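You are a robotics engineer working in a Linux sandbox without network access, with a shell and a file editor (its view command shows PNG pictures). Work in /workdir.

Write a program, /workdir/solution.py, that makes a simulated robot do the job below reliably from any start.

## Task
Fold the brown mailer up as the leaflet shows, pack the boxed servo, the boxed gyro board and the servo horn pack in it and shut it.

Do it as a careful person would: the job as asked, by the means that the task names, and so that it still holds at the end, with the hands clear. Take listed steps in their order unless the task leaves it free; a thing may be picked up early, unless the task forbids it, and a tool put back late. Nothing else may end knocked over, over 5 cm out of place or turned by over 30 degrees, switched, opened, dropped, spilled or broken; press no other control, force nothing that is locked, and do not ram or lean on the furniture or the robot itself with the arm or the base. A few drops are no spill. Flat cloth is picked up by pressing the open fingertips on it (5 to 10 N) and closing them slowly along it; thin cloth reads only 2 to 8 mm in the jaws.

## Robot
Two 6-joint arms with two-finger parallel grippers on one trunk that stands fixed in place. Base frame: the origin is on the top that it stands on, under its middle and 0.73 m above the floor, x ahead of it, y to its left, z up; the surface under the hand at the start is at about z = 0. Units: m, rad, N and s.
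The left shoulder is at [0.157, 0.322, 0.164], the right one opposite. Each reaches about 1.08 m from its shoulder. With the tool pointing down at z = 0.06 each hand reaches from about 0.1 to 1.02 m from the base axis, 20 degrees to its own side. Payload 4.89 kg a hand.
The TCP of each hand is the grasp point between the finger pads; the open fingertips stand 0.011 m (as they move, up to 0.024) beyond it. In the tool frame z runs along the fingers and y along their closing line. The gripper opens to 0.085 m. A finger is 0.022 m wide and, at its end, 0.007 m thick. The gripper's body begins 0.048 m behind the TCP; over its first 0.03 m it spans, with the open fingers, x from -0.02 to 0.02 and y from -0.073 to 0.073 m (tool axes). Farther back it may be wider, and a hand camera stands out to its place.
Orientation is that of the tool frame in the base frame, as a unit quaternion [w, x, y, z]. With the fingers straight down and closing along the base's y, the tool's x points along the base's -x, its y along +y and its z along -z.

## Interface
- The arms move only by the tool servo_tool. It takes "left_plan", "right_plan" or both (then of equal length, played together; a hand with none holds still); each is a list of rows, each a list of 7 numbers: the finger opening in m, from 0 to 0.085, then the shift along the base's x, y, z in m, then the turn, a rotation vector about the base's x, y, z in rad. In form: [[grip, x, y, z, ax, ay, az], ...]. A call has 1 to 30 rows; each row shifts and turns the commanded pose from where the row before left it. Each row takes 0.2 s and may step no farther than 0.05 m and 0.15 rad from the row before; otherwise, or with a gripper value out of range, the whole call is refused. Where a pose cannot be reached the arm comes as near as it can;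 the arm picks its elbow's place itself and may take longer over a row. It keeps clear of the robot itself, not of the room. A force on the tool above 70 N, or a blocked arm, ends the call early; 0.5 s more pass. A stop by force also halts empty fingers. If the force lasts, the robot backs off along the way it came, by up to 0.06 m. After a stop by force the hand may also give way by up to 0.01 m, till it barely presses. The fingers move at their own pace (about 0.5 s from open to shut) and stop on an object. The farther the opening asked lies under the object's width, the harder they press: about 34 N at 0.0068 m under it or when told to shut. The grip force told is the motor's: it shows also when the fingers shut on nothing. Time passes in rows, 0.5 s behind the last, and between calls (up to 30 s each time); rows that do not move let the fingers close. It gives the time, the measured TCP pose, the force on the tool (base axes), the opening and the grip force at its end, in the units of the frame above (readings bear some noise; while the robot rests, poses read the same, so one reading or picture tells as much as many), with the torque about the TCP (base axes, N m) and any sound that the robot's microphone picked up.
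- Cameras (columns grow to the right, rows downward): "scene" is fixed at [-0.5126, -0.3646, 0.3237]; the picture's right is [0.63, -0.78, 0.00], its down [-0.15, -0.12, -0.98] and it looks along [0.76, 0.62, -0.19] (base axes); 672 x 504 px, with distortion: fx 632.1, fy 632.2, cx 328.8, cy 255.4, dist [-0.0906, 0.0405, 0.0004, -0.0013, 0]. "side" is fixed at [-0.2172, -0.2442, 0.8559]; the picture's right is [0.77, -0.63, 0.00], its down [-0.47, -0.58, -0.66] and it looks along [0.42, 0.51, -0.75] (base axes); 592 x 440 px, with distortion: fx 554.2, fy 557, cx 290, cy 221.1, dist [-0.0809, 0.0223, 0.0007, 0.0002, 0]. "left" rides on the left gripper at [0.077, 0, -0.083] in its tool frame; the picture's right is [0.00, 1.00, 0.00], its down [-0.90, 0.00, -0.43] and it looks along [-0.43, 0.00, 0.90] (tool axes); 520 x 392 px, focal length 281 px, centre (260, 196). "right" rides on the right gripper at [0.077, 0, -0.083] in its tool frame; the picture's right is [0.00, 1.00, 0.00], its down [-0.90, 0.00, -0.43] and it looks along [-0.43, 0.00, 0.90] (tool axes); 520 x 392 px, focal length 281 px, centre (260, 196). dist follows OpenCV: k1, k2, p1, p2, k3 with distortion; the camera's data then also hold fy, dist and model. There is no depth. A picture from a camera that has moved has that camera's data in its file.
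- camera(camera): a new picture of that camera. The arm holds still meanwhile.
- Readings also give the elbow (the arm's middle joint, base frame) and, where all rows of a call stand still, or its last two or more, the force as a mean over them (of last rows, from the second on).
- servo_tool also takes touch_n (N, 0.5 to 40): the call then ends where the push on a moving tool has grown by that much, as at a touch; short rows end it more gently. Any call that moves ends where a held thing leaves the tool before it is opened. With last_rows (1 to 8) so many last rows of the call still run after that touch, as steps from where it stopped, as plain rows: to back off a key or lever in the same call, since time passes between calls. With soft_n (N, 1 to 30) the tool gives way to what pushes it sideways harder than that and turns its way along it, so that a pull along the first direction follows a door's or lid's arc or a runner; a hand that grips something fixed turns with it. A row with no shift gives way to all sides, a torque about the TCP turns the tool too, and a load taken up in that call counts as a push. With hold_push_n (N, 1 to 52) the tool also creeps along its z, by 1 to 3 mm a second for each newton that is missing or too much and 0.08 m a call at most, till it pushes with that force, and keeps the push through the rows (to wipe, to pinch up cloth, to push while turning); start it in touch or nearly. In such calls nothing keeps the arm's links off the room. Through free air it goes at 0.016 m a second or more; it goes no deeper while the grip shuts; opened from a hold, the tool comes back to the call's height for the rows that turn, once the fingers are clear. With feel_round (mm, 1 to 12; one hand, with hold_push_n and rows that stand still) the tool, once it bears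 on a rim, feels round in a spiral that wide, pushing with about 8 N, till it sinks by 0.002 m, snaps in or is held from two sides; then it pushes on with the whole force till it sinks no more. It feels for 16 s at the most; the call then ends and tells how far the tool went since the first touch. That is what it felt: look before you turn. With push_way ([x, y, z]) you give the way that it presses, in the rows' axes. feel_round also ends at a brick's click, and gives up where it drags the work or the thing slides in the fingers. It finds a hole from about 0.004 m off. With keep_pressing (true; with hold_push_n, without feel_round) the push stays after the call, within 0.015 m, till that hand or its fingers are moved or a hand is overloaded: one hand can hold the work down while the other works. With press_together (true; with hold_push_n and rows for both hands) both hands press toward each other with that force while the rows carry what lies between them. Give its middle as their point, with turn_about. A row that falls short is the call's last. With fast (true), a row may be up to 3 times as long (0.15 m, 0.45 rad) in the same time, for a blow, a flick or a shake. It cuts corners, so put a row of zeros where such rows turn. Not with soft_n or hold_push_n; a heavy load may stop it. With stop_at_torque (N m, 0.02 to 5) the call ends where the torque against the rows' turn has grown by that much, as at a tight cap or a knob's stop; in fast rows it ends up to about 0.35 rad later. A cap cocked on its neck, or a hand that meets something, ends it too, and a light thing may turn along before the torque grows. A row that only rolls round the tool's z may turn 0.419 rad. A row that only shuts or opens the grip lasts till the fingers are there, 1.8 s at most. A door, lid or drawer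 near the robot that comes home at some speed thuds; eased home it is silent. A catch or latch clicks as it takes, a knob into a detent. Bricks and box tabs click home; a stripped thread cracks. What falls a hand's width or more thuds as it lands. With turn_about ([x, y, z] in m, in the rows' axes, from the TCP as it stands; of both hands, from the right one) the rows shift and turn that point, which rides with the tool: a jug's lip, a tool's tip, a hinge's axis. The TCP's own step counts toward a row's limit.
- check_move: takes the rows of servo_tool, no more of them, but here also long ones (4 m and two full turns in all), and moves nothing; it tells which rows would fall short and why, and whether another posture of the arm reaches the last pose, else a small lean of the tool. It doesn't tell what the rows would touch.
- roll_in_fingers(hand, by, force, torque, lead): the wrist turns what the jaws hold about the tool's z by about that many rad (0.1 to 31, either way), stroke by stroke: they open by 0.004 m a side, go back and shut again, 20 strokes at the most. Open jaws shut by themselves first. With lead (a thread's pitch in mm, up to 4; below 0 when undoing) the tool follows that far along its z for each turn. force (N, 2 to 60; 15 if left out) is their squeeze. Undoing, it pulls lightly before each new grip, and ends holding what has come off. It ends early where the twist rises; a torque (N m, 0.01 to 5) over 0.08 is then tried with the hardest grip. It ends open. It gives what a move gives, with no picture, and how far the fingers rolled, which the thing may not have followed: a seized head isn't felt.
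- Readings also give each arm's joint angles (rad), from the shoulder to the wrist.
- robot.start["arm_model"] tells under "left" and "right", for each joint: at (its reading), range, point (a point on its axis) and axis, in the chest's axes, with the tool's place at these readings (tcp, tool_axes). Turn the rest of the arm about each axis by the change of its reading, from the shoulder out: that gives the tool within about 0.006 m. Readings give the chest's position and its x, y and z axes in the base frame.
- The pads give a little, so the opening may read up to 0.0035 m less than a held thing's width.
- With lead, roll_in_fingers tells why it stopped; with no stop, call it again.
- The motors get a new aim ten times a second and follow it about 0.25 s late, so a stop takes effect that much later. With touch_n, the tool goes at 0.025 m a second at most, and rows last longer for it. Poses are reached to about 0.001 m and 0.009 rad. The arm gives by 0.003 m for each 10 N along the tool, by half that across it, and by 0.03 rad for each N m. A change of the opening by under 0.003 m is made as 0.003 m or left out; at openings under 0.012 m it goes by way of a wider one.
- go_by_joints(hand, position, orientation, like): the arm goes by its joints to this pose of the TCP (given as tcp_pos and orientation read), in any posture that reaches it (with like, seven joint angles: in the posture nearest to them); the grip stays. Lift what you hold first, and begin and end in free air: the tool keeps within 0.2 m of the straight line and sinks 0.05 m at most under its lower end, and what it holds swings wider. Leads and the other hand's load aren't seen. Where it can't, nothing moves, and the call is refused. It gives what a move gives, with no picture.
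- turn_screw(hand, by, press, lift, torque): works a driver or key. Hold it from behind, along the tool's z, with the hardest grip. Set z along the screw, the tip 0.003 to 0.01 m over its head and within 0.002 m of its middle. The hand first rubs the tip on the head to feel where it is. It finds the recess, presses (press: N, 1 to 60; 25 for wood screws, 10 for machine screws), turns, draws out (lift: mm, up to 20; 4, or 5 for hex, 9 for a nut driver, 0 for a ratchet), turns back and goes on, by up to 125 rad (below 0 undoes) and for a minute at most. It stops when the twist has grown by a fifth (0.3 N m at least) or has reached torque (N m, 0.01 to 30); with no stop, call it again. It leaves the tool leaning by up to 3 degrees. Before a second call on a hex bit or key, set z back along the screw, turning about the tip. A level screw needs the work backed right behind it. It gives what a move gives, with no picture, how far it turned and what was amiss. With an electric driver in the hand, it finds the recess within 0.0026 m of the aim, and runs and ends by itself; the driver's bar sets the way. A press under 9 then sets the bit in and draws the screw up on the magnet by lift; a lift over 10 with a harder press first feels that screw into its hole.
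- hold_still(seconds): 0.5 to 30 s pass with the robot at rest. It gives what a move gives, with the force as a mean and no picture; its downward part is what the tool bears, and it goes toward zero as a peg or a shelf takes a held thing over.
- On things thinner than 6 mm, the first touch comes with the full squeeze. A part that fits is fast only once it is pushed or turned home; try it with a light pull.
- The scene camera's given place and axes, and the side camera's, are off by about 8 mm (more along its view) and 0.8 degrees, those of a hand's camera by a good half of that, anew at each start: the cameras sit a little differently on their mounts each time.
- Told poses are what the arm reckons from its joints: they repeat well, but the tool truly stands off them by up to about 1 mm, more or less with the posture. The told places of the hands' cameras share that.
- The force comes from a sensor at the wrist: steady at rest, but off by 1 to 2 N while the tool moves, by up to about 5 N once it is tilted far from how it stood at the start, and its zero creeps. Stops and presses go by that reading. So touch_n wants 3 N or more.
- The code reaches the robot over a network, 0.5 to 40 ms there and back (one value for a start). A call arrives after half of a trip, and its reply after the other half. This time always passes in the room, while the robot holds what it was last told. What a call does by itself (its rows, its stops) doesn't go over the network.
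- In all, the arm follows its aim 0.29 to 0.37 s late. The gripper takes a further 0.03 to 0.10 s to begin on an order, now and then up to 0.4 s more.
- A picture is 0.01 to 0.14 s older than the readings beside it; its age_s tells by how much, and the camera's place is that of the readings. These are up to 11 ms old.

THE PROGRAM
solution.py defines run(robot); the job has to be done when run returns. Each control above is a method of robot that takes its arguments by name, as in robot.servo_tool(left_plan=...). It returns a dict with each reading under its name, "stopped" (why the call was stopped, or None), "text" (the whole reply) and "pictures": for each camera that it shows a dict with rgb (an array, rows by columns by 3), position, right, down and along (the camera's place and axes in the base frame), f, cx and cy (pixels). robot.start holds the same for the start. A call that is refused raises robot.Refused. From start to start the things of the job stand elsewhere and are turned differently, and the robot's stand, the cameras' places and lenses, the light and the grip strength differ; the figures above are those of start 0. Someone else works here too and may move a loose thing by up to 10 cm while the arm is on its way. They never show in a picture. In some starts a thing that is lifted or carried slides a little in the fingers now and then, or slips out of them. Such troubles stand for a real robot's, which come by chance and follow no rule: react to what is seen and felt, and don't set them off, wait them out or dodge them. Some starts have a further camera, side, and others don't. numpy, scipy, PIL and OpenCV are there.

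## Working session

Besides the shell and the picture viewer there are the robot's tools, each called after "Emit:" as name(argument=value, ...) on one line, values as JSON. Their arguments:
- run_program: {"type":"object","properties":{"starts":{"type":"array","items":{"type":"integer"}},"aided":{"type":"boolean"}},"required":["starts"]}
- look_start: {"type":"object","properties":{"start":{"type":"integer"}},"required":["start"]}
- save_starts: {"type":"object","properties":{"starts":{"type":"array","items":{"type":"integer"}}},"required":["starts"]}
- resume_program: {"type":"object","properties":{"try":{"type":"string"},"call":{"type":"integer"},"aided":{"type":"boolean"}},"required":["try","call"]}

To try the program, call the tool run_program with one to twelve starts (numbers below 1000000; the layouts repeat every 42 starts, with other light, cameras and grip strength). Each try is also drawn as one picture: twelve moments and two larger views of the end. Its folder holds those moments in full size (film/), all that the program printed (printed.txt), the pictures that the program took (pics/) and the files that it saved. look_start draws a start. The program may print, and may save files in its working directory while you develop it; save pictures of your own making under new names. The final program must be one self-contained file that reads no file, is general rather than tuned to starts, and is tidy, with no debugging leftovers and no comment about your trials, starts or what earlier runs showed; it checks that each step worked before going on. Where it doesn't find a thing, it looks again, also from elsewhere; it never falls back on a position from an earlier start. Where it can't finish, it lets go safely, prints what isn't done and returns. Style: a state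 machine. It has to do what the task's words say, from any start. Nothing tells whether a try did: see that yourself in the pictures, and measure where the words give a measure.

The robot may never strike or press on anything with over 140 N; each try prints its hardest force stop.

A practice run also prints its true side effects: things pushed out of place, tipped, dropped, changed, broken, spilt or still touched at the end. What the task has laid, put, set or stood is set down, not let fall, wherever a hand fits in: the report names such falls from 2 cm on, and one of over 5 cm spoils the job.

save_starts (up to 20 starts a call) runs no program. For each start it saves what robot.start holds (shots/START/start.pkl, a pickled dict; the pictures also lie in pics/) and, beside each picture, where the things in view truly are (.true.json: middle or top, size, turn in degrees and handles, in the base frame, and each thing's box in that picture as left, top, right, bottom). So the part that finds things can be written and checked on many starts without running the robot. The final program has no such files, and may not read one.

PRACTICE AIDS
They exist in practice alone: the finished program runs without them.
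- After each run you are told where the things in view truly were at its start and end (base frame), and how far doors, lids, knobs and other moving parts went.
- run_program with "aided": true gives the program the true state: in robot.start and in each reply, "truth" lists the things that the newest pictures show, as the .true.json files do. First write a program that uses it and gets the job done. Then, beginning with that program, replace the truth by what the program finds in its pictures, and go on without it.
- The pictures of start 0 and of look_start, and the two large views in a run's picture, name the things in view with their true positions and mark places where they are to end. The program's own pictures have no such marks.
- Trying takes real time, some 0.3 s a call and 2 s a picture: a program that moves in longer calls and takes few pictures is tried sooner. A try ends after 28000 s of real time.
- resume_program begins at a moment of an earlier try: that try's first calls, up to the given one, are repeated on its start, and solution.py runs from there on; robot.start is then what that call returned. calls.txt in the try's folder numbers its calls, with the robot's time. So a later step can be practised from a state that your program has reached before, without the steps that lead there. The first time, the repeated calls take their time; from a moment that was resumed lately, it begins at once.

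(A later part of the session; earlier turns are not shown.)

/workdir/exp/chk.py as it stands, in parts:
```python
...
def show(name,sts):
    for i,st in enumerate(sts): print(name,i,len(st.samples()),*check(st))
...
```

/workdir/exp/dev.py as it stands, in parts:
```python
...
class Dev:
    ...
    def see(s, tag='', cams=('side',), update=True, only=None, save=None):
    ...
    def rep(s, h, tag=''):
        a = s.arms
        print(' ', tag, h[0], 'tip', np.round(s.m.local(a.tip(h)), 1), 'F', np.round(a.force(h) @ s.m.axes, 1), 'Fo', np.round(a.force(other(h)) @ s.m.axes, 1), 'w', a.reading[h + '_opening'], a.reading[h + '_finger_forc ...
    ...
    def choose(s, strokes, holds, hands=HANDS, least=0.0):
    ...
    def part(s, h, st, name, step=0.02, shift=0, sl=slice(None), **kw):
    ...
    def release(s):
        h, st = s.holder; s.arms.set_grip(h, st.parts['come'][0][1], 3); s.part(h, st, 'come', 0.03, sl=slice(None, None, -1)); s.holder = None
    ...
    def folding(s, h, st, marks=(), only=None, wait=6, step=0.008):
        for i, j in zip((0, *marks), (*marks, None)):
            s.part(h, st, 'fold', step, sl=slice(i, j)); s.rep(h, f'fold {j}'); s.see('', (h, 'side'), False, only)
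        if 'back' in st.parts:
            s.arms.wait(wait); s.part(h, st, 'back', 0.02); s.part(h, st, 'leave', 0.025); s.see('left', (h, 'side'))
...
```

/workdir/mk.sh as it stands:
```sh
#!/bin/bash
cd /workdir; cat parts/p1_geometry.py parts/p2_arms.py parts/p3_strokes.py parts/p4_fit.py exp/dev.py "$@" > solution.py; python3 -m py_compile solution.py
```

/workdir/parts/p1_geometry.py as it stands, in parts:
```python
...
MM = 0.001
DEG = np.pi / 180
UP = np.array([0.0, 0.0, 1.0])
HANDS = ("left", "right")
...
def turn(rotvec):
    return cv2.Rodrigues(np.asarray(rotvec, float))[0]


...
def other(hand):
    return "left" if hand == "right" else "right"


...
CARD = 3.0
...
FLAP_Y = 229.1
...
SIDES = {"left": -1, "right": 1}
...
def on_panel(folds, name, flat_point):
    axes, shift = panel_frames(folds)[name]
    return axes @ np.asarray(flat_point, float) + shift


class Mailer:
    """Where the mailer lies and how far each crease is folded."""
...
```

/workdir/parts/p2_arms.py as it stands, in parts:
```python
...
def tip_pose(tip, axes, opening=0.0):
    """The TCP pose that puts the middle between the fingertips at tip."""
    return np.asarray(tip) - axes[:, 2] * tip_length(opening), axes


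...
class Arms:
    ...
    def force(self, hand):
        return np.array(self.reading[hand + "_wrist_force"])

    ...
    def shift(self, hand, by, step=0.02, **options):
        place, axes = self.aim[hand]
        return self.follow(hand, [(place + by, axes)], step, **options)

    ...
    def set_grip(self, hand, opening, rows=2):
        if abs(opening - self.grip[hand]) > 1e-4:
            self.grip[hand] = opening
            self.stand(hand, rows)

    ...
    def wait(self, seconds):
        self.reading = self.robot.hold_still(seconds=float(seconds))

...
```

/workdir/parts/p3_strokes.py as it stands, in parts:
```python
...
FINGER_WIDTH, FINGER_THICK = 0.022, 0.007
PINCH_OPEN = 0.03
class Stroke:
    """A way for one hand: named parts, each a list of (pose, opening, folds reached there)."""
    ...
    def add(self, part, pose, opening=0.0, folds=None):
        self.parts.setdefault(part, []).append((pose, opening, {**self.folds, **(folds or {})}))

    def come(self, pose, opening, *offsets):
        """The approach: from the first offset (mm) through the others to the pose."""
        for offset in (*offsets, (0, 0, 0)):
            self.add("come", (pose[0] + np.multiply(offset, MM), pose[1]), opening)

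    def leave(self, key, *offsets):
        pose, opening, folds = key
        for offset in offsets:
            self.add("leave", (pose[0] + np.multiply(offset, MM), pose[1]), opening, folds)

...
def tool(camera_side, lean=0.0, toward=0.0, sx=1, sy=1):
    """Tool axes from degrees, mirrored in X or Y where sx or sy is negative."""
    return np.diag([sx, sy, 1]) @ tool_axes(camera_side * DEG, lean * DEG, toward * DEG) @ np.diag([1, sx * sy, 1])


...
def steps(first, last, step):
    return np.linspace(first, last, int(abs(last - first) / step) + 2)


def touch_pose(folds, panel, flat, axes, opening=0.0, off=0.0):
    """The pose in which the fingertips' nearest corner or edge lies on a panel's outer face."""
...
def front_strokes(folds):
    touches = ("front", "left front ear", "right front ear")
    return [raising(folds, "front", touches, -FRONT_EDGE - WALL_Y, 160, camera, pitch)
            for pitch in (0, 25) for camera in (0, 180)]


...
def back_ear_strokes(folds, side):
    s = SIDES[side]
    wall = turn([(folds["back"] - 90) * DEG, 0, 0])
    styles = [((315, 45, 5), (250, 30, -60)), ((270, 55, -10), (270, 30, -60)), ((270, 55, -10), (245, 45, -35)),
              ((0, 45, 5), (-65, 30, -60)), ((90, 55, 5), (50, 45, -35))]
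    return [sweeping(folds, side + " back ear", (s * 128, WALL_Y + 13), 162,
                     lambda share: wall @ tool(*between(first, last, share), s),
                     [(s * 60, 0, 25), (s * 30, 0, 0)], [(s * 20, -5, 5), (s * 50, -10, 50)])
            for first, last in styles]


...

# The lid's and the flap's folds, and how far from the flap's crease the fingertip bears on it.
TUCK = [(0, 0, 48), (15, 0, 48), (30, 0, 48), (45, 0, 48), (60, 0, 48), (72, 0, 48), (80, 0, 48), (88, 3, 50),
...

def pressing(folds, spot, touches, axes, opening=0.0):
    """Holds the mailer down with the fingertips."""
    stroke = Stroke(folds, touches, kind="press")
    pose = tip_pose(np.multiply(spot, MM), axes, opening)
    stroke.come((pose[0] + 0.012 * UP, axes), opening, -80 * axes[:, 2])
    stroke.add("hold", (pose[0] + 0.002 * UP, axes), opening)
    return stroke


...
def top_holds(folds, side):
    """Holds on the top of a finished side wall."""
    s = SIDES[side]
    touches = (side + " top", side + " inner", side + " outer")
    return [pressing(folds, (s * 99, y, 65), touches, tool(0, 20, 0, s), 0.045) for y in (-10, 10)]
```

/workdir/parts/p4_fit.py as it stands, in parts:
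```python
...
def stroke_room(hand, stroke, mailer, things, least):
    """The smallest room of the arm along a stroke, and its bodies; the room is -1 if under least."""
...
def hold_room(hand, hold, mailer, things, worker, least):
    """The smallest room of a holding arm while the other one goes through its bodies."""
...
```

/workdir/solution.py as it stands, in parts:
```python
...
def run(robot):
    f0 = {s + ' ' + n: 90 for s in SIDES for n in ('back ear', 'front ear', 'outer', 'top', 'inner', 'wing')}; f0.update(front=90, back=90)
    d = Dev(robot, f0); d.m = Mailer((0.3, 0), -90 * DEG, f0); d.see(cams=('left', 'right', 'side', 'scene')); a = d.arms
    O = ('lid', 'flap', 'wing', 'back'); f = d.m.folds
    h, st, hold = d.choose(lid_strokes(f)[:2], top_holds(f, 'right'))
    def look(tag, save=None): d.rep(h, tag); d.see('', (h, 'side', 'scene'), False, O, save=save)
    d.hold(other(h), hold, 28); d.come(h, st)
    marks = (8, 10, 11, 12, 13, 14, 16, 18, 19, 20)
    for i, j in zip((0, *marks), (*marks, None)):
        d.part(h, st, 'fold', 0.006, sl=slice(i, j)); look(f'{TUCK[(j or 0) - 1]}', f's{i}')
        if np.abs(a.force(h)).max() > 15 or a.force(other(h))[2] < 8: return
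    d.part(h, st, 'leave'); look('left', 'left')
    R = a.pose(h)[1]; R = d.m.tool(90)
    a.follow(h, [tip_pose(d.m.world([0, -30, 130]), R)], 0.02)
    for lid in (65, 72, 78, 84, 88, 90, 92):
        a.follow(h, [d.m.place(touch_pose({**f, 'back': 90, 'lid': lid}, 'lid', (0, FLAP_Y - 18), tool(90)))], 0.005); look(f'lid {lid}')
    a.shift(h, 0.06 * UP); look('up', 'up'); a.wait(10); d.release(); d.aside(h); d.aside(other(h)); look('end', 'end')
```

View /workdir/v/tmp.jpg

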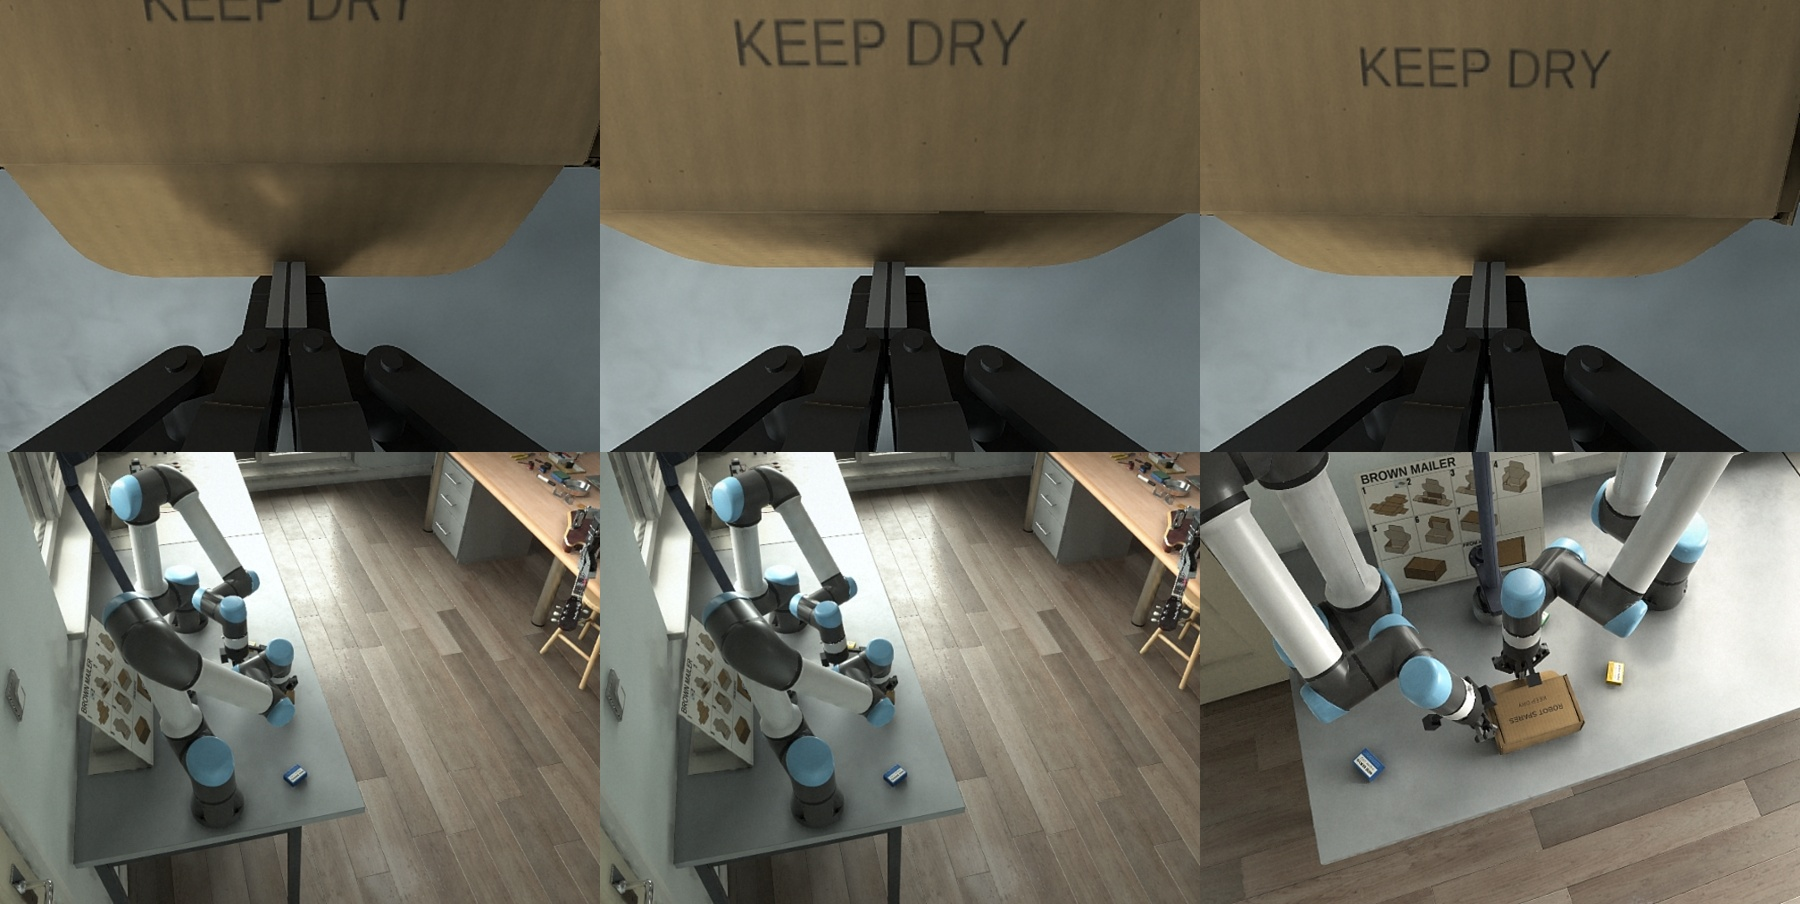

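```bash
cd /workdir; python3 - <<'E'
s=open('parts/p3_strokes.py').read()
i=s.index("# The lid's and the flap's folds"); j=s.index('def pressing')
s=s[:i]+'''def flap_strokes(folds):
    """Takes the upright flap loosely between the fingers and bends it forward."""
    strokes = []
    for camera, x in ((0, 0), (180, 0), (0, 25), (180, -25)):
        stroke = Stroke(folds, ("lid", "flap"))

        def key_at(flap, opening=0.004):
            bent = {"lid": 90 - folds["back"] - flap / 9, "flap": flap}
            axes = turn([(flap - flap / 9) * DEG, 0, 0]) @ tool(camera)
            return tip_pose(on_panel({**folds, **bent}, "flap", (x, FLAP_Y + 12, CARD / 2)) * MM, axes, opening), opening, bent

        stroke.come(key_at(0, PINCH_OPEN)[0], PINCH_OPEN, 75 * UP)
        for flap in steps(0, 80, 6):
            stroke.add("fold", *key_at(flap))
        for flap in (65, 50, 40):
            stroke.add("back", *key_at(flap))
        last = key_at(40, PINCH_OPEN)
        stroke.leave(last, (0, 0, 0), -65 * last[0][1][:, 2])
        strokes.append(stroke)
    return strokes


# The lid's fold, the flap's fold and the forward lean of the hand that brings them there.
TUCK = [(0, 42, -10), (3, 55, -8), (8, 66, -4), (14, 76, 0), (22, 86, 5), (31, 95, 10), (40, 104, 16), (47, 111, 21),
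        (53, 114, 25), (58, 114, 27), (63, 113, 28), (67, 111, 28)]


def lid_strokes(folds):
    """Bends the flap under while the lid comes down, puts it in behind the front wall and presses the lid home."""
    strokes = []
    for camera, x in ((0, 0), (180, 0), (0, 25), (180, -25)):
        stroke = Stroke(folds, ("lid", "flap"))

        def key_at(lid, flap, lean, off=0.0):
            bent = {"lid": lid + 90 - folds["back"], "flap": flap}
            radius = 45 - FINGER_THICK * np.clip((lid + flap - 90 - lean) / 9, -1, 1)
            axes = turn([lean * DEG, 0, 0]) @ tool(camera)
            return touch_pose({**folds, **bent}, "flap", (x, FLAP_Y + radius), axes, off=off), 0.0, bent

        stroke.come(key_at(*TUCK[0], off=14)[0], 0.0, (0, 10, 40))
        for angles in TUCK:
            stroke.add("fold", *key_at(*angles))
        last = stroke.parts["fold"][-1]
        for offset in ((0, -6, 1), (0, -14, 6), (0, -20, 55)):
            stroke.add("back", (last[0][0] + np.multiply(offset, MM), last[0][1]), 0.0, last[2])
        for lid, off in ((67, 15), (67, 0), (73, 0), (79, 0), (84, 0), (88, 0)):
            bent = {"lid": lid, "flap": 180 - lid}
            stroke.add("shut", touch_pose({**folds, **bent}, "lid", (x, FLAP_Y - 18), tool(camera), off=off), 0.0, bent)
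        stroke.leave(stroke.parts["shut"][-1], 70 * UP)
        strokes.append(stroke)
    return strokes


'''+s[j:]
open('parts/p3_strokes.py','w').write(s)
E
cat > exp/g2.py <<'E'
def run(robot):
    f0 = {s + ' ' + n: 90 for s in SIDES for n in ('back ear', 'front ear', 'outer', 'top', 'inner', 'wing')}; f0.update(front=90, back=90)
    d = Dev(robot, f0); d.m = Mailer((0.3, 0), -90 * DEG, f0); d.see(cams=('left', 'right', 'side', 'scene')); a = d.arms
    O = ('lid', 'flap', 'back'); f = d.m.folds
    h, st, hold = d.choose(flap_strokes(f), top_holds(f, 'right'))
    def look(tag, save=None): d.rep(h, tag); d.see('', (h, 'side', 'scene'), False, O, save=save)
    d.hold(other(h), hold, 28); d.come(h, st); a.set_grip(h, 0.004, 3); d.folding(h, st, (7,), O, 3)
    f = d.m.folds; h, st, hold = d.choose(lid_strokes(f), [hold], [h]); d.come(h, st)
    marks = (2, 4, 6, 8, 10, 11)
    for i, j in zip((0, *marks), (*marks, None)):
        d.part(h, st, 'fold', 0.006, sl=slice(i, j)); look(f'{TUCK[(j or 0) - 1]}', f's{i}')
    d.part(h, st, 'back', 0.006); look('back', 'back')
    d.part(h, st, 'shut', 0.005); look('shut')
    for k in range(3):
        a.shift(h, -0.003 * UP, 0.002); look('more')
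        if a.force(h)[2] > 6: break
    a.shift(h, 0.06 * UP); look('up', 'up'); a.wait(10); look('later'); d.release(); d.see('end', ('left', 'right', 'side', 'scene'), save='end')
E
./mk.sh exp/g2.py; cat > exp/c2.py <<'E'
from chk import *
f={'front':90,'back':90,'lid':0}
for s in ('left','right'):
    for n in ('back ear','front ear','outer','top','inner','wing'): f[s+' '+n]=90
show('flap',flap_strokes(f)[:1]); show('lid',lid_strokes(f)[:1])
T=cKDTree(np.array([[9,9,9.]]))
def fit(strokes,holds,m):
    out={}
    for hand in HANDS:
        for i,st in enumerate(strokes):
            r,b=stroke_room(hand,st,m,T,-0.0)
            if not b: continue
            rr=[hold_room(other(hand),h,m,T,b,0.0) for h in holds]
            if max(rr)>0: out[hand[0]+str(i)]=(round(r*1000),round(max(rr)*1000),int(np.argmax(rr)))
    return out
for c,y in (((0.28,0.09),280),((0.3,0),270),((0.28,-0.09),260)):
    m=Mailer(c,y*DEG,f); print(c,y)
    for s in SIDES: print(' flap',s,fit(flap_strokes(f),top_holds(f,s),m)); print(' lid',s,fit(lid_strokes(f),top_holds(f,s),m))
E
PYTHONPATH=$PYTHONPATH:exp:. python3 exp/c2.py
```

```text
flap 0 13 (9,) (-0.4, 'flap', 'back', 0)
lid 0 15 (-2.6, 'front', 'fold', 11) (5.3, 'flap', 'fold', 11)
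(0.28, 0.09) 280
 flap left {'r1': (11, 5, 1)}
 lid left {'r0': (32, 11, 1), 'r2': (42, 11, 1)}
 flap right {}
 lid right {'l1': (42, 11, 0), 'l3': (42, 11, 0)}
(0.3, 0) 270
 flap left {'r1': (5, 5, 1)}
 lid left {'r0': (41, 11, 0), 'r2': (41, 11, 0)}
 flap right {'l0': (5, 5, 1)}
 lid right {'l1': (41, 11, 0), 'l3': (41, 11, 0)}
(0.28, -0.09) 260
 flap left {}
 lid left {'r0': (42, 11, 0), 'r2': (42, 11, 0)}
 flap right {'l0': (11, 5, 1)}
 lid right {'l1': (32, 11, 1), 'l3': (42, 11, 1)}
```

```bash
cd /workdir; ls; wc -l parts/*.py exp/dev.py exp/g2.py; cat parts/p1_geometry.py
```

```text
__pycache__
common.py
exp
mk.sh
parts
pics
runs
shots
solution.py
start0
v
  174 parts/p1_geometry.py
  338 parts/p2_arms.py
  356 parts/p3_strokes.py
   51 parts/p4_fit.py
  105 exp/dev.py
   17 exp/g2.py
 1041 total
"""Fold a mailer, pack three boxed parts in it and shut it, with two arms.

Lengths are in metres in the base frame. Places on the mailer are in millimetres in its own
frame: X to its right, Y toward the lid, Z up, from the middle of its base.
"""
from functools import lru_cache

import cv2
import numpy as np
from scipy.optimize import least_squares
from scipy.spatial import cKDTree
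from scipy.spatial.distance import cdist
from scipy.spatial.transform import Rotation

MM = 0.001
DEG = np.pi / 180
UP = np.array([0.0, 0.0, 1.0])
HANDS = ("left", "right")


class Trouble(Exception):
    """A step did not work."""


# ---------------------------------------------------------------- geometry

def unit(v):
    v = np.asarray(v, float)
    return v / np.linalg.norm(v)


def turn(rotvec):
    return cv2.Rodrigues(np.asarray(rotvec, float))[0]


def turn_between(first, second):
    return Rotation.from_matrix(second @ first.T).as_rotvec()


def wrap(angle):
    return (angle + np.pi) % (2 * np.pi) - np.pi


def heading(angle):
    return np.array([np.cos(angle), np.sin(angle), 0.0])


def other(hand):
    return "left" if hand == "right" else "right"


def tool_axes(camera_side, lean=0.0, toward=0.0):
    """Fingers down with the camera toward one heading, then the wrist leant toward another."""
    x = heading(camera_side)
    upright = np.column_stack([x, np.cross(-UP, x), -UP])
    return turn(lean * heading(toward + np.pi / 2)) @ upright


def dots(a, b, step):
    count = max(2, int(np.ceil(np.linalg.norm(np.subtract(b, a)) / step)) + 1)
    return np.linspace(a, b, count)


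def fill_outline(outline, step):
    """Points along the rim of a polygon and on a grid within it."""
    outline = np.asarray(outline, np.float32)
    rim = [dots(a, b, step)[:-1] for a, b in zip(outline, np.roll(outline, -1, 0))]
    low, high = outline.min(0), outline.max(0)
    grid = [(x, y) for x in np.arange(low[0], high[0], step) for y in np.arange(low[1], high[1], step)
            if cv2.pointPolygonTest(outline, (float(x), float(y)), True) > step / 2]
    return np.vstack(rim + [np.reshape(grid, (-1, 2))])


# ---------------------------------------------------------------- the mailer

CARD = 3.0
WALL_Y = 56.5
EAR_X = 90.0
SIDE_X = 93.2
TOP_X = 156.3
INNER_X = 163.1
LID_Y = 119.6
WING_X = 82.0
FLAP_Y = 229.1
FRONT_EDGE = -118.5
FLAP_EDGE = 285.0
SIDE_EDGE = 222.0


def mirrored(half):
    return half + [(-x, y) for x, y in reversed(half)]


def panel_table():
    """Each panel's parent, a point of its crease, the way it extends and its flat outline."""
    table = {
        "base": (None, (0, 0), (0, 0), mirrored([(SIDE_X, -WALL_Y), (SIDE_X, WALL_Y)])),
        "front": ("base", (0, -WALL_Y), (0, -1),
                  mirrored([(3, -109), (8, -112.5), (10, FRONT_EDGE), (EAR_X, FRONT_EDGE), (EAR_X, -WALL_Y)])),
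        "back": ("base", (0, WALL_Y), (0, 1), mirrored([(EAR_X, WALL_Y), (EAR_X, LID_Y)])),
        "lid": ("back", (0, LID_Y), (0, 1), mirrored([(WING_X, LID_Y), (WING_X, FLAP_Y)])),
        "flap": ("lid", (0, FLAP_Y), (0, 1),
                 mirrored([(77, FLAP_Y), (77, 265), (75, 274), (68, 282), (57, FLAP_EDGE)])),
    }
    ear = [(EAR_X, 59), (137, 59), (140, 62), (140, 102), (117, 115), (EAR_X, 117)]
    wing = [(WING_X, 120.5), (100, 126), (113, 136), (125, 150), (135, 166), (135, 203), (WING_X, 222)]
    for side, s in (("left", -1), ("right", 1)):
        for name, parent, crease, outline in (
                ("front ear", "front", EAR_X, [(x, -y) for x, y in ear]),
                ("back ear", "back", EAR_X, ear),
                ("wing", "lid", WING_X, wing),
                ("outer", "base", SIDE_X, [(SIDE_X, -57.5), (TOP_X, -57.5), (TOP_X, 57.5), (SIDE_X, 57.5)]),
                ("top", side + " outer", TOP_X, [(TOP_X, -53.5), (INNER_X, -53.5), (INNER_X, 53.5), (TOP_X, 53.5)]),
                ("inner", side + " top", INNER_X, [(INNER_X, -53.5), (SIDE_EDGE, -51), (SIDE_EDGE, 51), (INNER_X, 53.5)])):
            table[f"{side} {name}"] = (parent, (s * crease, 0), (s, 0), [(s * x, y) for x, y in outline])
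    return table


PANELS = panel_table()
PANEL_DOTS = {name: fill_outline(panel[3], 10.0) for name, panel in PANELS.items()}
SIDES = {"left": -1, "right": 1}


def panel_frames(folds):
    """For fold angles in degrees, the turn and shift that take each panel from flat to its place."""
    frames = {}
    for name, (parent, crease, way, _) in PANELS.items():
        if parent is None:
            frames[name] = (np.eye(3), np.zeros(3))
            continue
        pivot = np.array([*crease, CARD / 2])
        fold = turn(np.array([way[1], -way[0], 0.0]) * folds.get(name, 0.0) * DEG)
        axes, shift = frames[parent]
        frames[name] = (axes @ fold, axes @ (pivot - fold @ pivot) + shift)
    return frames


def on_panel(folds, name, flat_point):
    axes, shift = panel_frames(folds)[name]
    return axes @ np.asarray(flat_point, float) + shift


class Mailer:
    """Where the mailer lies and how far each crease is folded."""

    def __init__(self, centre, yaw, folds=None):
        self.centre = np.array([centre[0], centre[1], 0.0])
        self.yaw = float(yaw)
        self.folds = dict(folds or {})

    @property
    def axes(self):
        return turn(self.yaw * UP)

    def world(self, points):
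        return self.centre + np.asarray(points, float) @ self.axes.T * MM

    def local(self, points):
        return (np.asarray(points, float) - self.centre) @ self.axes / MM

    def place(self, pose):
        """A pose of the mailer's own frame, in the base frame."""
        axes = self.axes
        return self.centre + axes @ pose[0], axes @ pose[1]

    def tool(self, camera_side, lean=0.0, toward=0.0):
        """Tool axes from headings and a lean in degrees, in the mailer's frame."""
        return tool_axes(self.yaw + camera_side * DEG, lean * DEG, self.yaw + toward * DEG)

    def cloud(self, without=(), **folds):
        frames = panel_frames({**self.folds, **folds})
        parts = [np.column_stack([flat, np.full(len(flat), CARD / 2)]) @ frames[name][0].T + frames[name][1]
                 for name, flat in PANEL_DOTS.items() if name not in without]
        return self.world(np.vstack(parts))
```

```bash
cd /workdir; cat parts/p2_arms.py
```

```text
# ---------------------------------------------------------------- the arms' build

SHOULDER = np.array([0.06, -0.42, 0.164])
MIRROR = np.diag([1.0, -1.0, 1.0])
UPPER_ARM, FOREARM, WRIST_SIDE, WRIST_LINK, TOOL_LENGTH = 0.425, 0.392, 0.134, 0.1, 0.242
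JOINT_LOW = np.array([-2.9, -1.55, 0.2, -1.05, 0.3, -2.98])
JOINT_HIGH = np.array([2.9, 1.85, 2.8, 4.65, 2.84, 2.98])
CAMERA_PLACE = np.array([0.077, 0.0, -0.083])
CAMERA_AXES = np.column_stack([[0, 1, 0], unit([-0.9026, 0, -0.4305]), unit([-0.4305, 0, 0.9026])])
WIDE_OPEN = 0.085


def foot_of(hand):
    return SHOULDER * [1, -1 if hand == "left" else 1, 0]


def tip_length(opening):
    """How far the fingertips stand beyond the TCP."""
    return np.sqrt(0.0575 ** 2 - (opening / 2 - 0.0057) ** 2) - 0.033


def tip_pose(tip, axes, opening=0.0):
    """The TCP pose that puts the middle between the fingertips at tip."""
    return np.asarray(tip) - axes[:, 2] * tip_length(opening), axes


def solve_joints(hand, pose):
    """Joint angles for a TCP pose with the elbow up, or None."""
    place, axes = pose
    if hand == "left":
        place, axes = MIRROR @ place, MIRROR @ axes @ MIRROR
    z = axes[:, 2]
    wrist = place - TOOL_LENGTH * z - SHOULDER
    reach = np.hypot(wrist[0], wrist[1])
    if reach < WRIST_SIDE + 0.03:
        return None
    pan = wrap(np.arctan2(wrist[1], wrist[0]) - np.arcsin(WRIST_SIDE / reach))
    ahead, aside = heading(pan), heading(pan + np.pi / 2)
    bend = np.arccos(np.clip(z @ aside, -0.999, 0.999))
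    link = np.cross(z, aside) / np.sin(bend)
    end = wrist - WRIST_LINK * link
    out, high = end @ ahead, end[2]
    cosine = (out ** 2 + high ** 2 - UPPER_ARM ** 2 - FOREARM ** 2) / (2 * UPPER_ARM * FOREARM)
    if abs(cosine) > 1:
        return None
    elbow = np.arccos(cosine)
    lift = np.arctan2(out, high) - np.arctan2(FOREARM * np.sin(elbow), UPPER_ARM + FOREARM * cosine)
    pitch = (lift + elbow - np.arctan2(-link[2], link @ ahead) + 1.335) % (2 * np.pi) - 1.335
    roll = np.arctan2(np.cross(axes[:, 0], link) @ z, -link @ axes[:, 0])
    joints = np.array([pan, lift, elbow, pitch, bend, roll])
    return joints if np.all((joints > JOINT_LOW) & (joints < JOINT_HIGH)) else None


def skeleton(hand, joints):
    """The TCP pose, and the rows shoulder, sideways axis, elbow, forearm's end, wrist centre."""
    pan, lift, elbow, pitch, bend, roll = joints
    ahead, aside = heading(pan), heading(pan + np.pi / 2)

    def raised(angle):
        return np.sin(angle) * ahead + np.cos(angle) * UP

    middle = SHOULDER + UPPER_ARM * raised(lift)
    end = middle + FOREARM * raised(lift + elbow)
    link = raised(lift + elbow - pitch + np.pi / 2)
    across = raised(lift + elbow - pitch + np.pi)
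    wrist = end + WRIST_SIDE * aside + WRIST_LINK * link
    z = np.cos(bend) * aside + np.sin(bend) * across
    normal = np.sin(bend) * aside - np.cos(bend) * across
    x = -np.cos(roll) * link + np.sin(roll) * normal
    y = np.sin(roll) * link + np.cos(roll) * normal
    place, axes = wrist + TOOL_LENGTH * z, np.column_stack([x, y, z])
    bones = np.array([SHOULDER, aside, middle, end, wrist])
    if hand == "left":
        return (MIRROR @ place, MIRROR @ axes @ MIRROR), bones @ MIRROR
    return (place, axes), bones


def balls(a, b, radius, step):
    centres = dots(a, b, step)
    return np.column_stack([centres, np.full(len(centres), radius)])


@lru_cache(maxsize=None)
def hand_balls(opening_mm):
    """The gripper and its camera as balls (x, y, z, radius) in the tool frame."""
    half, tip = opening_mm * MM / 2, tip_length(opening_mm * MM)
    swing = 0.699 - np.arcsin((half - 0.0057) / 0.0575)
    crank = (0.0306 + 0.0317 * np.cos(swing - 0.119), -0.0835 + 0.0317 * np.sin(swing - 0.119))
    knuckle = (half + 0.0255, tip - 0.051)
    parts = [balls((0, 0, -0.138), (0, 0, -0.102), 0.0385, 0.018),
             balls((0.083, -0.011, -0.093), (0.083, 0.011, -0.093), 0.018, 0.011),
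             balls((0.05, 0, -0.1), (0.05, 0, -0.12), 0.018, 0.02)]
    parts += [balls((-0.042, y, -0.09), (-0.042, y, -0.11), 0.015, 0.02) for y in (-0.01, 0.01)]
    for x, a, b, radius in (
            (0.007, (half + 0.0035, tip - 0.004), (half + 0.0035, tip - 0.036), 0.004),
            (0.006, (half + 0.006, tip - 0.036), knuckle, 0.007),
            (0.006, knuckle, crank, 0.007),
            (0.006, crank, (0.0306, -0.0835), 0.008),
            (0.012, (0.0132, -0.0775), (half + 0.0065, tip - 0.0445), 0.0075)):
        parts += [balls((u * x, v * a[0], a[1]), (u * x, v * b[0], b[1]), radius, 0.011)
                  for u in (-1, 1) for v in (-1, 1)]
    return np.vstack(parts)


def place_hand(pose, opening):
    shape = hand_balls(round(opening / MM))
    return np.column_stack([pose[0] + shape[:, :3] @ pose[1].T, shape[:, 3]])


def spread(a, b, radius, count):
    share = np.linspace(0, 1, count)[:, None]
    return np.hstack([a + share * (b - a), np.full((count, 1), radius)])


class Body:
    """One arm in one posture, as groups of balls."""

    def __init__(self, hand, joints, opening):
        pose, (shoulder, aside, middle, end, wrist) = skeleton(hand, joints)
        z = pose[1][:, 2]
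        self.upper = np.vstack([spread(shoulder - 0.1 * UP, shoulder + 0.02 * UP, 0.061, 5),
                                spread(shoulder + 0.038 * aside, shoulder + 0.158 * aside, 0.061, 5),
                                spread(shoulder + 0.138 * aside, middle + 0.138 * aside, 0.052, 14)])
        self.fore = np.vstack([spread(middle + 0.027 * aside, middle + 0.147 * aside, 0.056, 5),
                               spread(middle + 0.007 * aside, end + 0.007 * aside, 0.041, 14)])
        self.wrist = np.vstack([spread(end - 0.013 * aside, end + WRIST_SIDE * aside, 0.041, 7),
                                spread(end + WRIST_SIDE * aside, wrist, 0.041, 5),
                                spread(wrist - 0.02 * z, wrist + 0.1 * z, 0.041, 6)])
        self.hand = place_hand(pose, opening)
        self.links = np.vstack([self.fore, self.wrist])
        self.moving = np.vstack([self.links, self.hand])
        self.whole = np.vstack([self.upper, self.moving])

    def gaps(self):
        """The room to itself, the pole, the table and the walls, beyond the margins to keep."""
        flat, radii = self.whole[:, :2], self.whole[:, 3:]
        return {
            "itself": min(gap(np.vstack([self.wrist, self.hand]), self.upper) - 0.04, gap(self.hand, self.fore) - 0.02),
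            "pole": gap(self.moving, POLE) - 0.008,
            "table": (self.links[:, 2] - self.links[:, 3]).min() - 0.02,
            "room": min((flat - radii - ROOM_LOW).min(), (ROOM_HIGH - flat - radii).min()),
        }

    def gaps_to(self, near):
        return {
            "arm": min(gap(self.whole, near.upper) - 0.04, gap(self.upper, near.moving) - 0.04,
                       gap(self.moving, near.links) - 0.025, gap(self.links, near.hand) - 0.025),
            "hand": gap(self.hand, near.hand) - 0.008,
        }


def gap(a, b):
    return (cdist(a[:, :3], b[:, :3]) - a[:, 3:] - b[:, 3]).min()


def clearance(tree, shape):
    """The room between balls and a tree of points."""
    return min(1.0, (tree.query(shape[:, :3], distance_upper_bound=0.15)[0] - shape[:, 3]).min())


POLE = np.vstack([balls((0, 0, 0.01), (0, 0, 0.065), 0.056, 0.02), balls((0, 0, 0.1), (-0.167, 0, 0.8), 0.028, 0.02)])
ROOM_LOW, ROOM_HIGH = np.array([-0.33, -0.92]), np.array([0.67, 0.8])


class Surroundings:
    """Tells how much room a travelling arm has, beyond the margins that it should keep."""

    def __init__(self, hand, opening, neighbour, cloud, margin):
        self.hand, self.opening, self.neighbour, self.margin = hand, opening, neighbour, margin
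        self.tree = cKDTree(cloud)

    def gaps(self, joints):
        body = Body(self.hand, joints, self.opening)
        return {**body.gaps(), **body.gaps_to(self.neighbour),
                "low": (body.hand[:, 2] - body.hand[:, 3]).min() - self.margin,
                "things": clearance(self.tree, body.whole) - self.margin}

    def room(self, joints, ignore=()):
        if joints is None:
            return -1.0
        return min(value for name, value in self.gaps(joints).items() if name not in ignore)

    def room_at(self, pose, ignore=()):
        return self.room(solve_joints(self.hand, pose), ignore)


JOINT_WEIGHT = np.array([0.7, 0.7, 0.55, 0.3, 0.28, 0.1])


def joint_distance(a, b):
    return np.linalg.norm((b - a) * JOINT_WEIGHT, axis=-1)


def joint_line(a, b, step):
    return np.linspace(a, b, int(joint_distance(a, b) / step) + 2)


def plan_path(space, start, goal, rounds=1500):
    """Postures that lead from start to goal through free space (two trees grown together), or None."""
    rng = np.random.default_rng(1)
    allowed = {name: min(0.0, value - 0.001, space.gaps(goal)[name] - 0.001) for name, value in space.gaps(start).items()}

    def clear(joints):
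        return all(value >= allowed[name] for name, value in space.gaps(joints).items())

    def free(a, b):
        return all(clear(joints) for joints in rng.permutation(joint_line(a, b, 0.012)[1:]))

    def grow(tree, aim, far):
        nearest = int(np.argmin(joint_distance(np.array([node for node, _ in tree]), aim)))
        node = tree[nearest][0]
        share = min(1.0, far / max(joint_distance(node, aim), 1e-6))
        new = node + share * (aim - node)
        if not free(node, new):
            return None
        tree.append((new, nearest))
        return new

    def branch(tree):
        nodes, index = [], len(tree) - 1
        while index is not None:
            node, index = tree[index]
            nodes.append(node)
        return nodes

    if free(start, goal):
        return [start, goal]
    slack = np.array([0.4, 0.6, 0.6, 0.6, 0.5, 0.6])
    low = np.maximum(np.minimum(start, goal) - slack, JOINT_LOW)
    high = np.minimum(np.maximum(start, goal) + slack, JOINT_HIGH)
    trees = [[(start, None)], [(goal, None)]]
    for count in range(rounds):
        new = grow(trees[count % 2], rng.uniform(low, high), 0.15)
        if new is not None and grow(trees[1 - count % 2], new, np.inf) is not None:
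            path = branch(trees[0])[::-1] + branch(trees[1])[1:]
            break
    else:
        return None
    path = [path[0]] + [joints for a, b in zip(path, path[1:]) for joints in joint_line(a, b, 0.06)[1:]]
    short = [start]
    while len(path) > 1:
        skip = next(k for k in range(len(path) - 1, 0, -1) if k == 1 or free(path[0], path[k]))
        path = path[skip:]
        short.append(path[0])
    return short


# ---------------------------------------------------------------- driving the arms

class Arms:
    """Moves the hands and keeps the newest readings."""

    def __init__(self, robot):
        self.robot = robot
        self.reading = robot.start
        self.grip = {hand: WIDE_OPEN for hand in HANDS}
        self.aim = {hand: self.pose(hand) for hand in HANDS}

    def pose(self, hand):
        w, x, y, z = self.reading[hand + "_orientation"]
        return np.array(self.reading[hand + "_tcp_pos"]), Rotation.from_quat([x, y, z, w]).as_matrix()

    def opening(self, hand):
        return float(np.clip(self.reading[hand + "_opening"], 0.0, WIDE_OPEN))

    def tip(self, hand):
        place, axes = self.pose(hand)
        return place + axes[:, 2] * tip_length(self.opening(hand))

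    def force(self, hand):
        return np.array(self.reading[hand + "_wrist_force"])

    def joints(self, hand):
        return np.delete(self.reading[hand + "_joint angles"], 2)

    def body(self, hand):
        return Body(hand, self.joints(hand), self.opening(hand))

    def play(self, hand, rows, **options):
        """Runs rows of (opening, shift, turn); tells whether they ran without a stop."""
        plan = [[float(opening), *map(float, shift), *map(float, rotvec)] for opening, shift, rotvec in rows]
        for first in range(0, len(plan), 30):
            self.reading = self.robot.servo_tool(**{hand + "_plan": plan[first:first + 30]}, **options)
            if self.reading["stopped"] or options:
                self.aim[hand] = self.pose(hand)
            if self.reading["stopped"]:
                return False
        return True

    def follow(self, hand, poses, step=0.02, openings=None, **options):
        """Goes through the poses in straight rows of at most this step."""
        rows, (place, axes) = [], self.aim[hand]
        for index, pose in enumerate(poses):
            if openings is not None:
                self.grip[hand] = openings[index]
            shift, rotvec = pose[0] - place, turn_between(axes, pose[1])
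            count = int(max(np.linalg.norm(shift) / step, np.linalg.norm(rotvec) / min(0.14, 12 * step))) + 1
            rows += [(self.grip[hand], shift / count, rotvec / count)] * count
            place, axes = self.aim[hand] = pose
        return self.play(hand, rows, **options)

    def shift(self, hand, by, step=0.02, **options):
        place, axes = self.aim[hand]
        return self.follow(hand, [(place + by, axes)], step, **options)

    def stand(self, hand, rows=2, **options):
        return self.play(hand, [(self.grip[hand], np.zeros(3), np.zeros(3))] * rows, **options)

    def set_grip(self, hand, opening, rows=2):
        if abs(opening - self.grip[hand]) > 1e-4:
            self.grip[hand] = opening
            self.stand(hand, rows)

    def miss(self, hand, pose):
        place, axes = self.pose(hand)
        return np.linalg.norm(place - pose[0]) + 0.1 * np.linalg.norm(turn_between(axes, pose[1]))

    def wait(self, seconds):
        self.reading = self.robot.hold_still(seconds=float(seconds))

    def travel(self, hand, pose, cloud, margin=0.015):
        """Goes to a pose along a planned way through free space."""
        goal = solve_joints(hand, pose)
        space = Surroundings(hand, self.opening(hand), self.body(other(hand)), cloud, margin)
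        for _ in range(3):
            path = None if goal is None else plan_path(space, self.joints(hand), goal)
            if path is None:
                raise Trouble(f"no free way for the {hand} hand")
            poses, self.aim[hand] = [], self.pose(hand)
            for a, b in zip(path, path[1:]):
                poses += [skeleton(hand, joints)[0] for joints in joint_line(a, b, 0.03)[1:]]
                poses.append(poses[-1])
            self.follow(hand, poses[:-1], 0.045)
            if self.miss(hand, pose) < 0.006:
                return
        raise Trouble(f"the {hand} hand did not get to its place")
```

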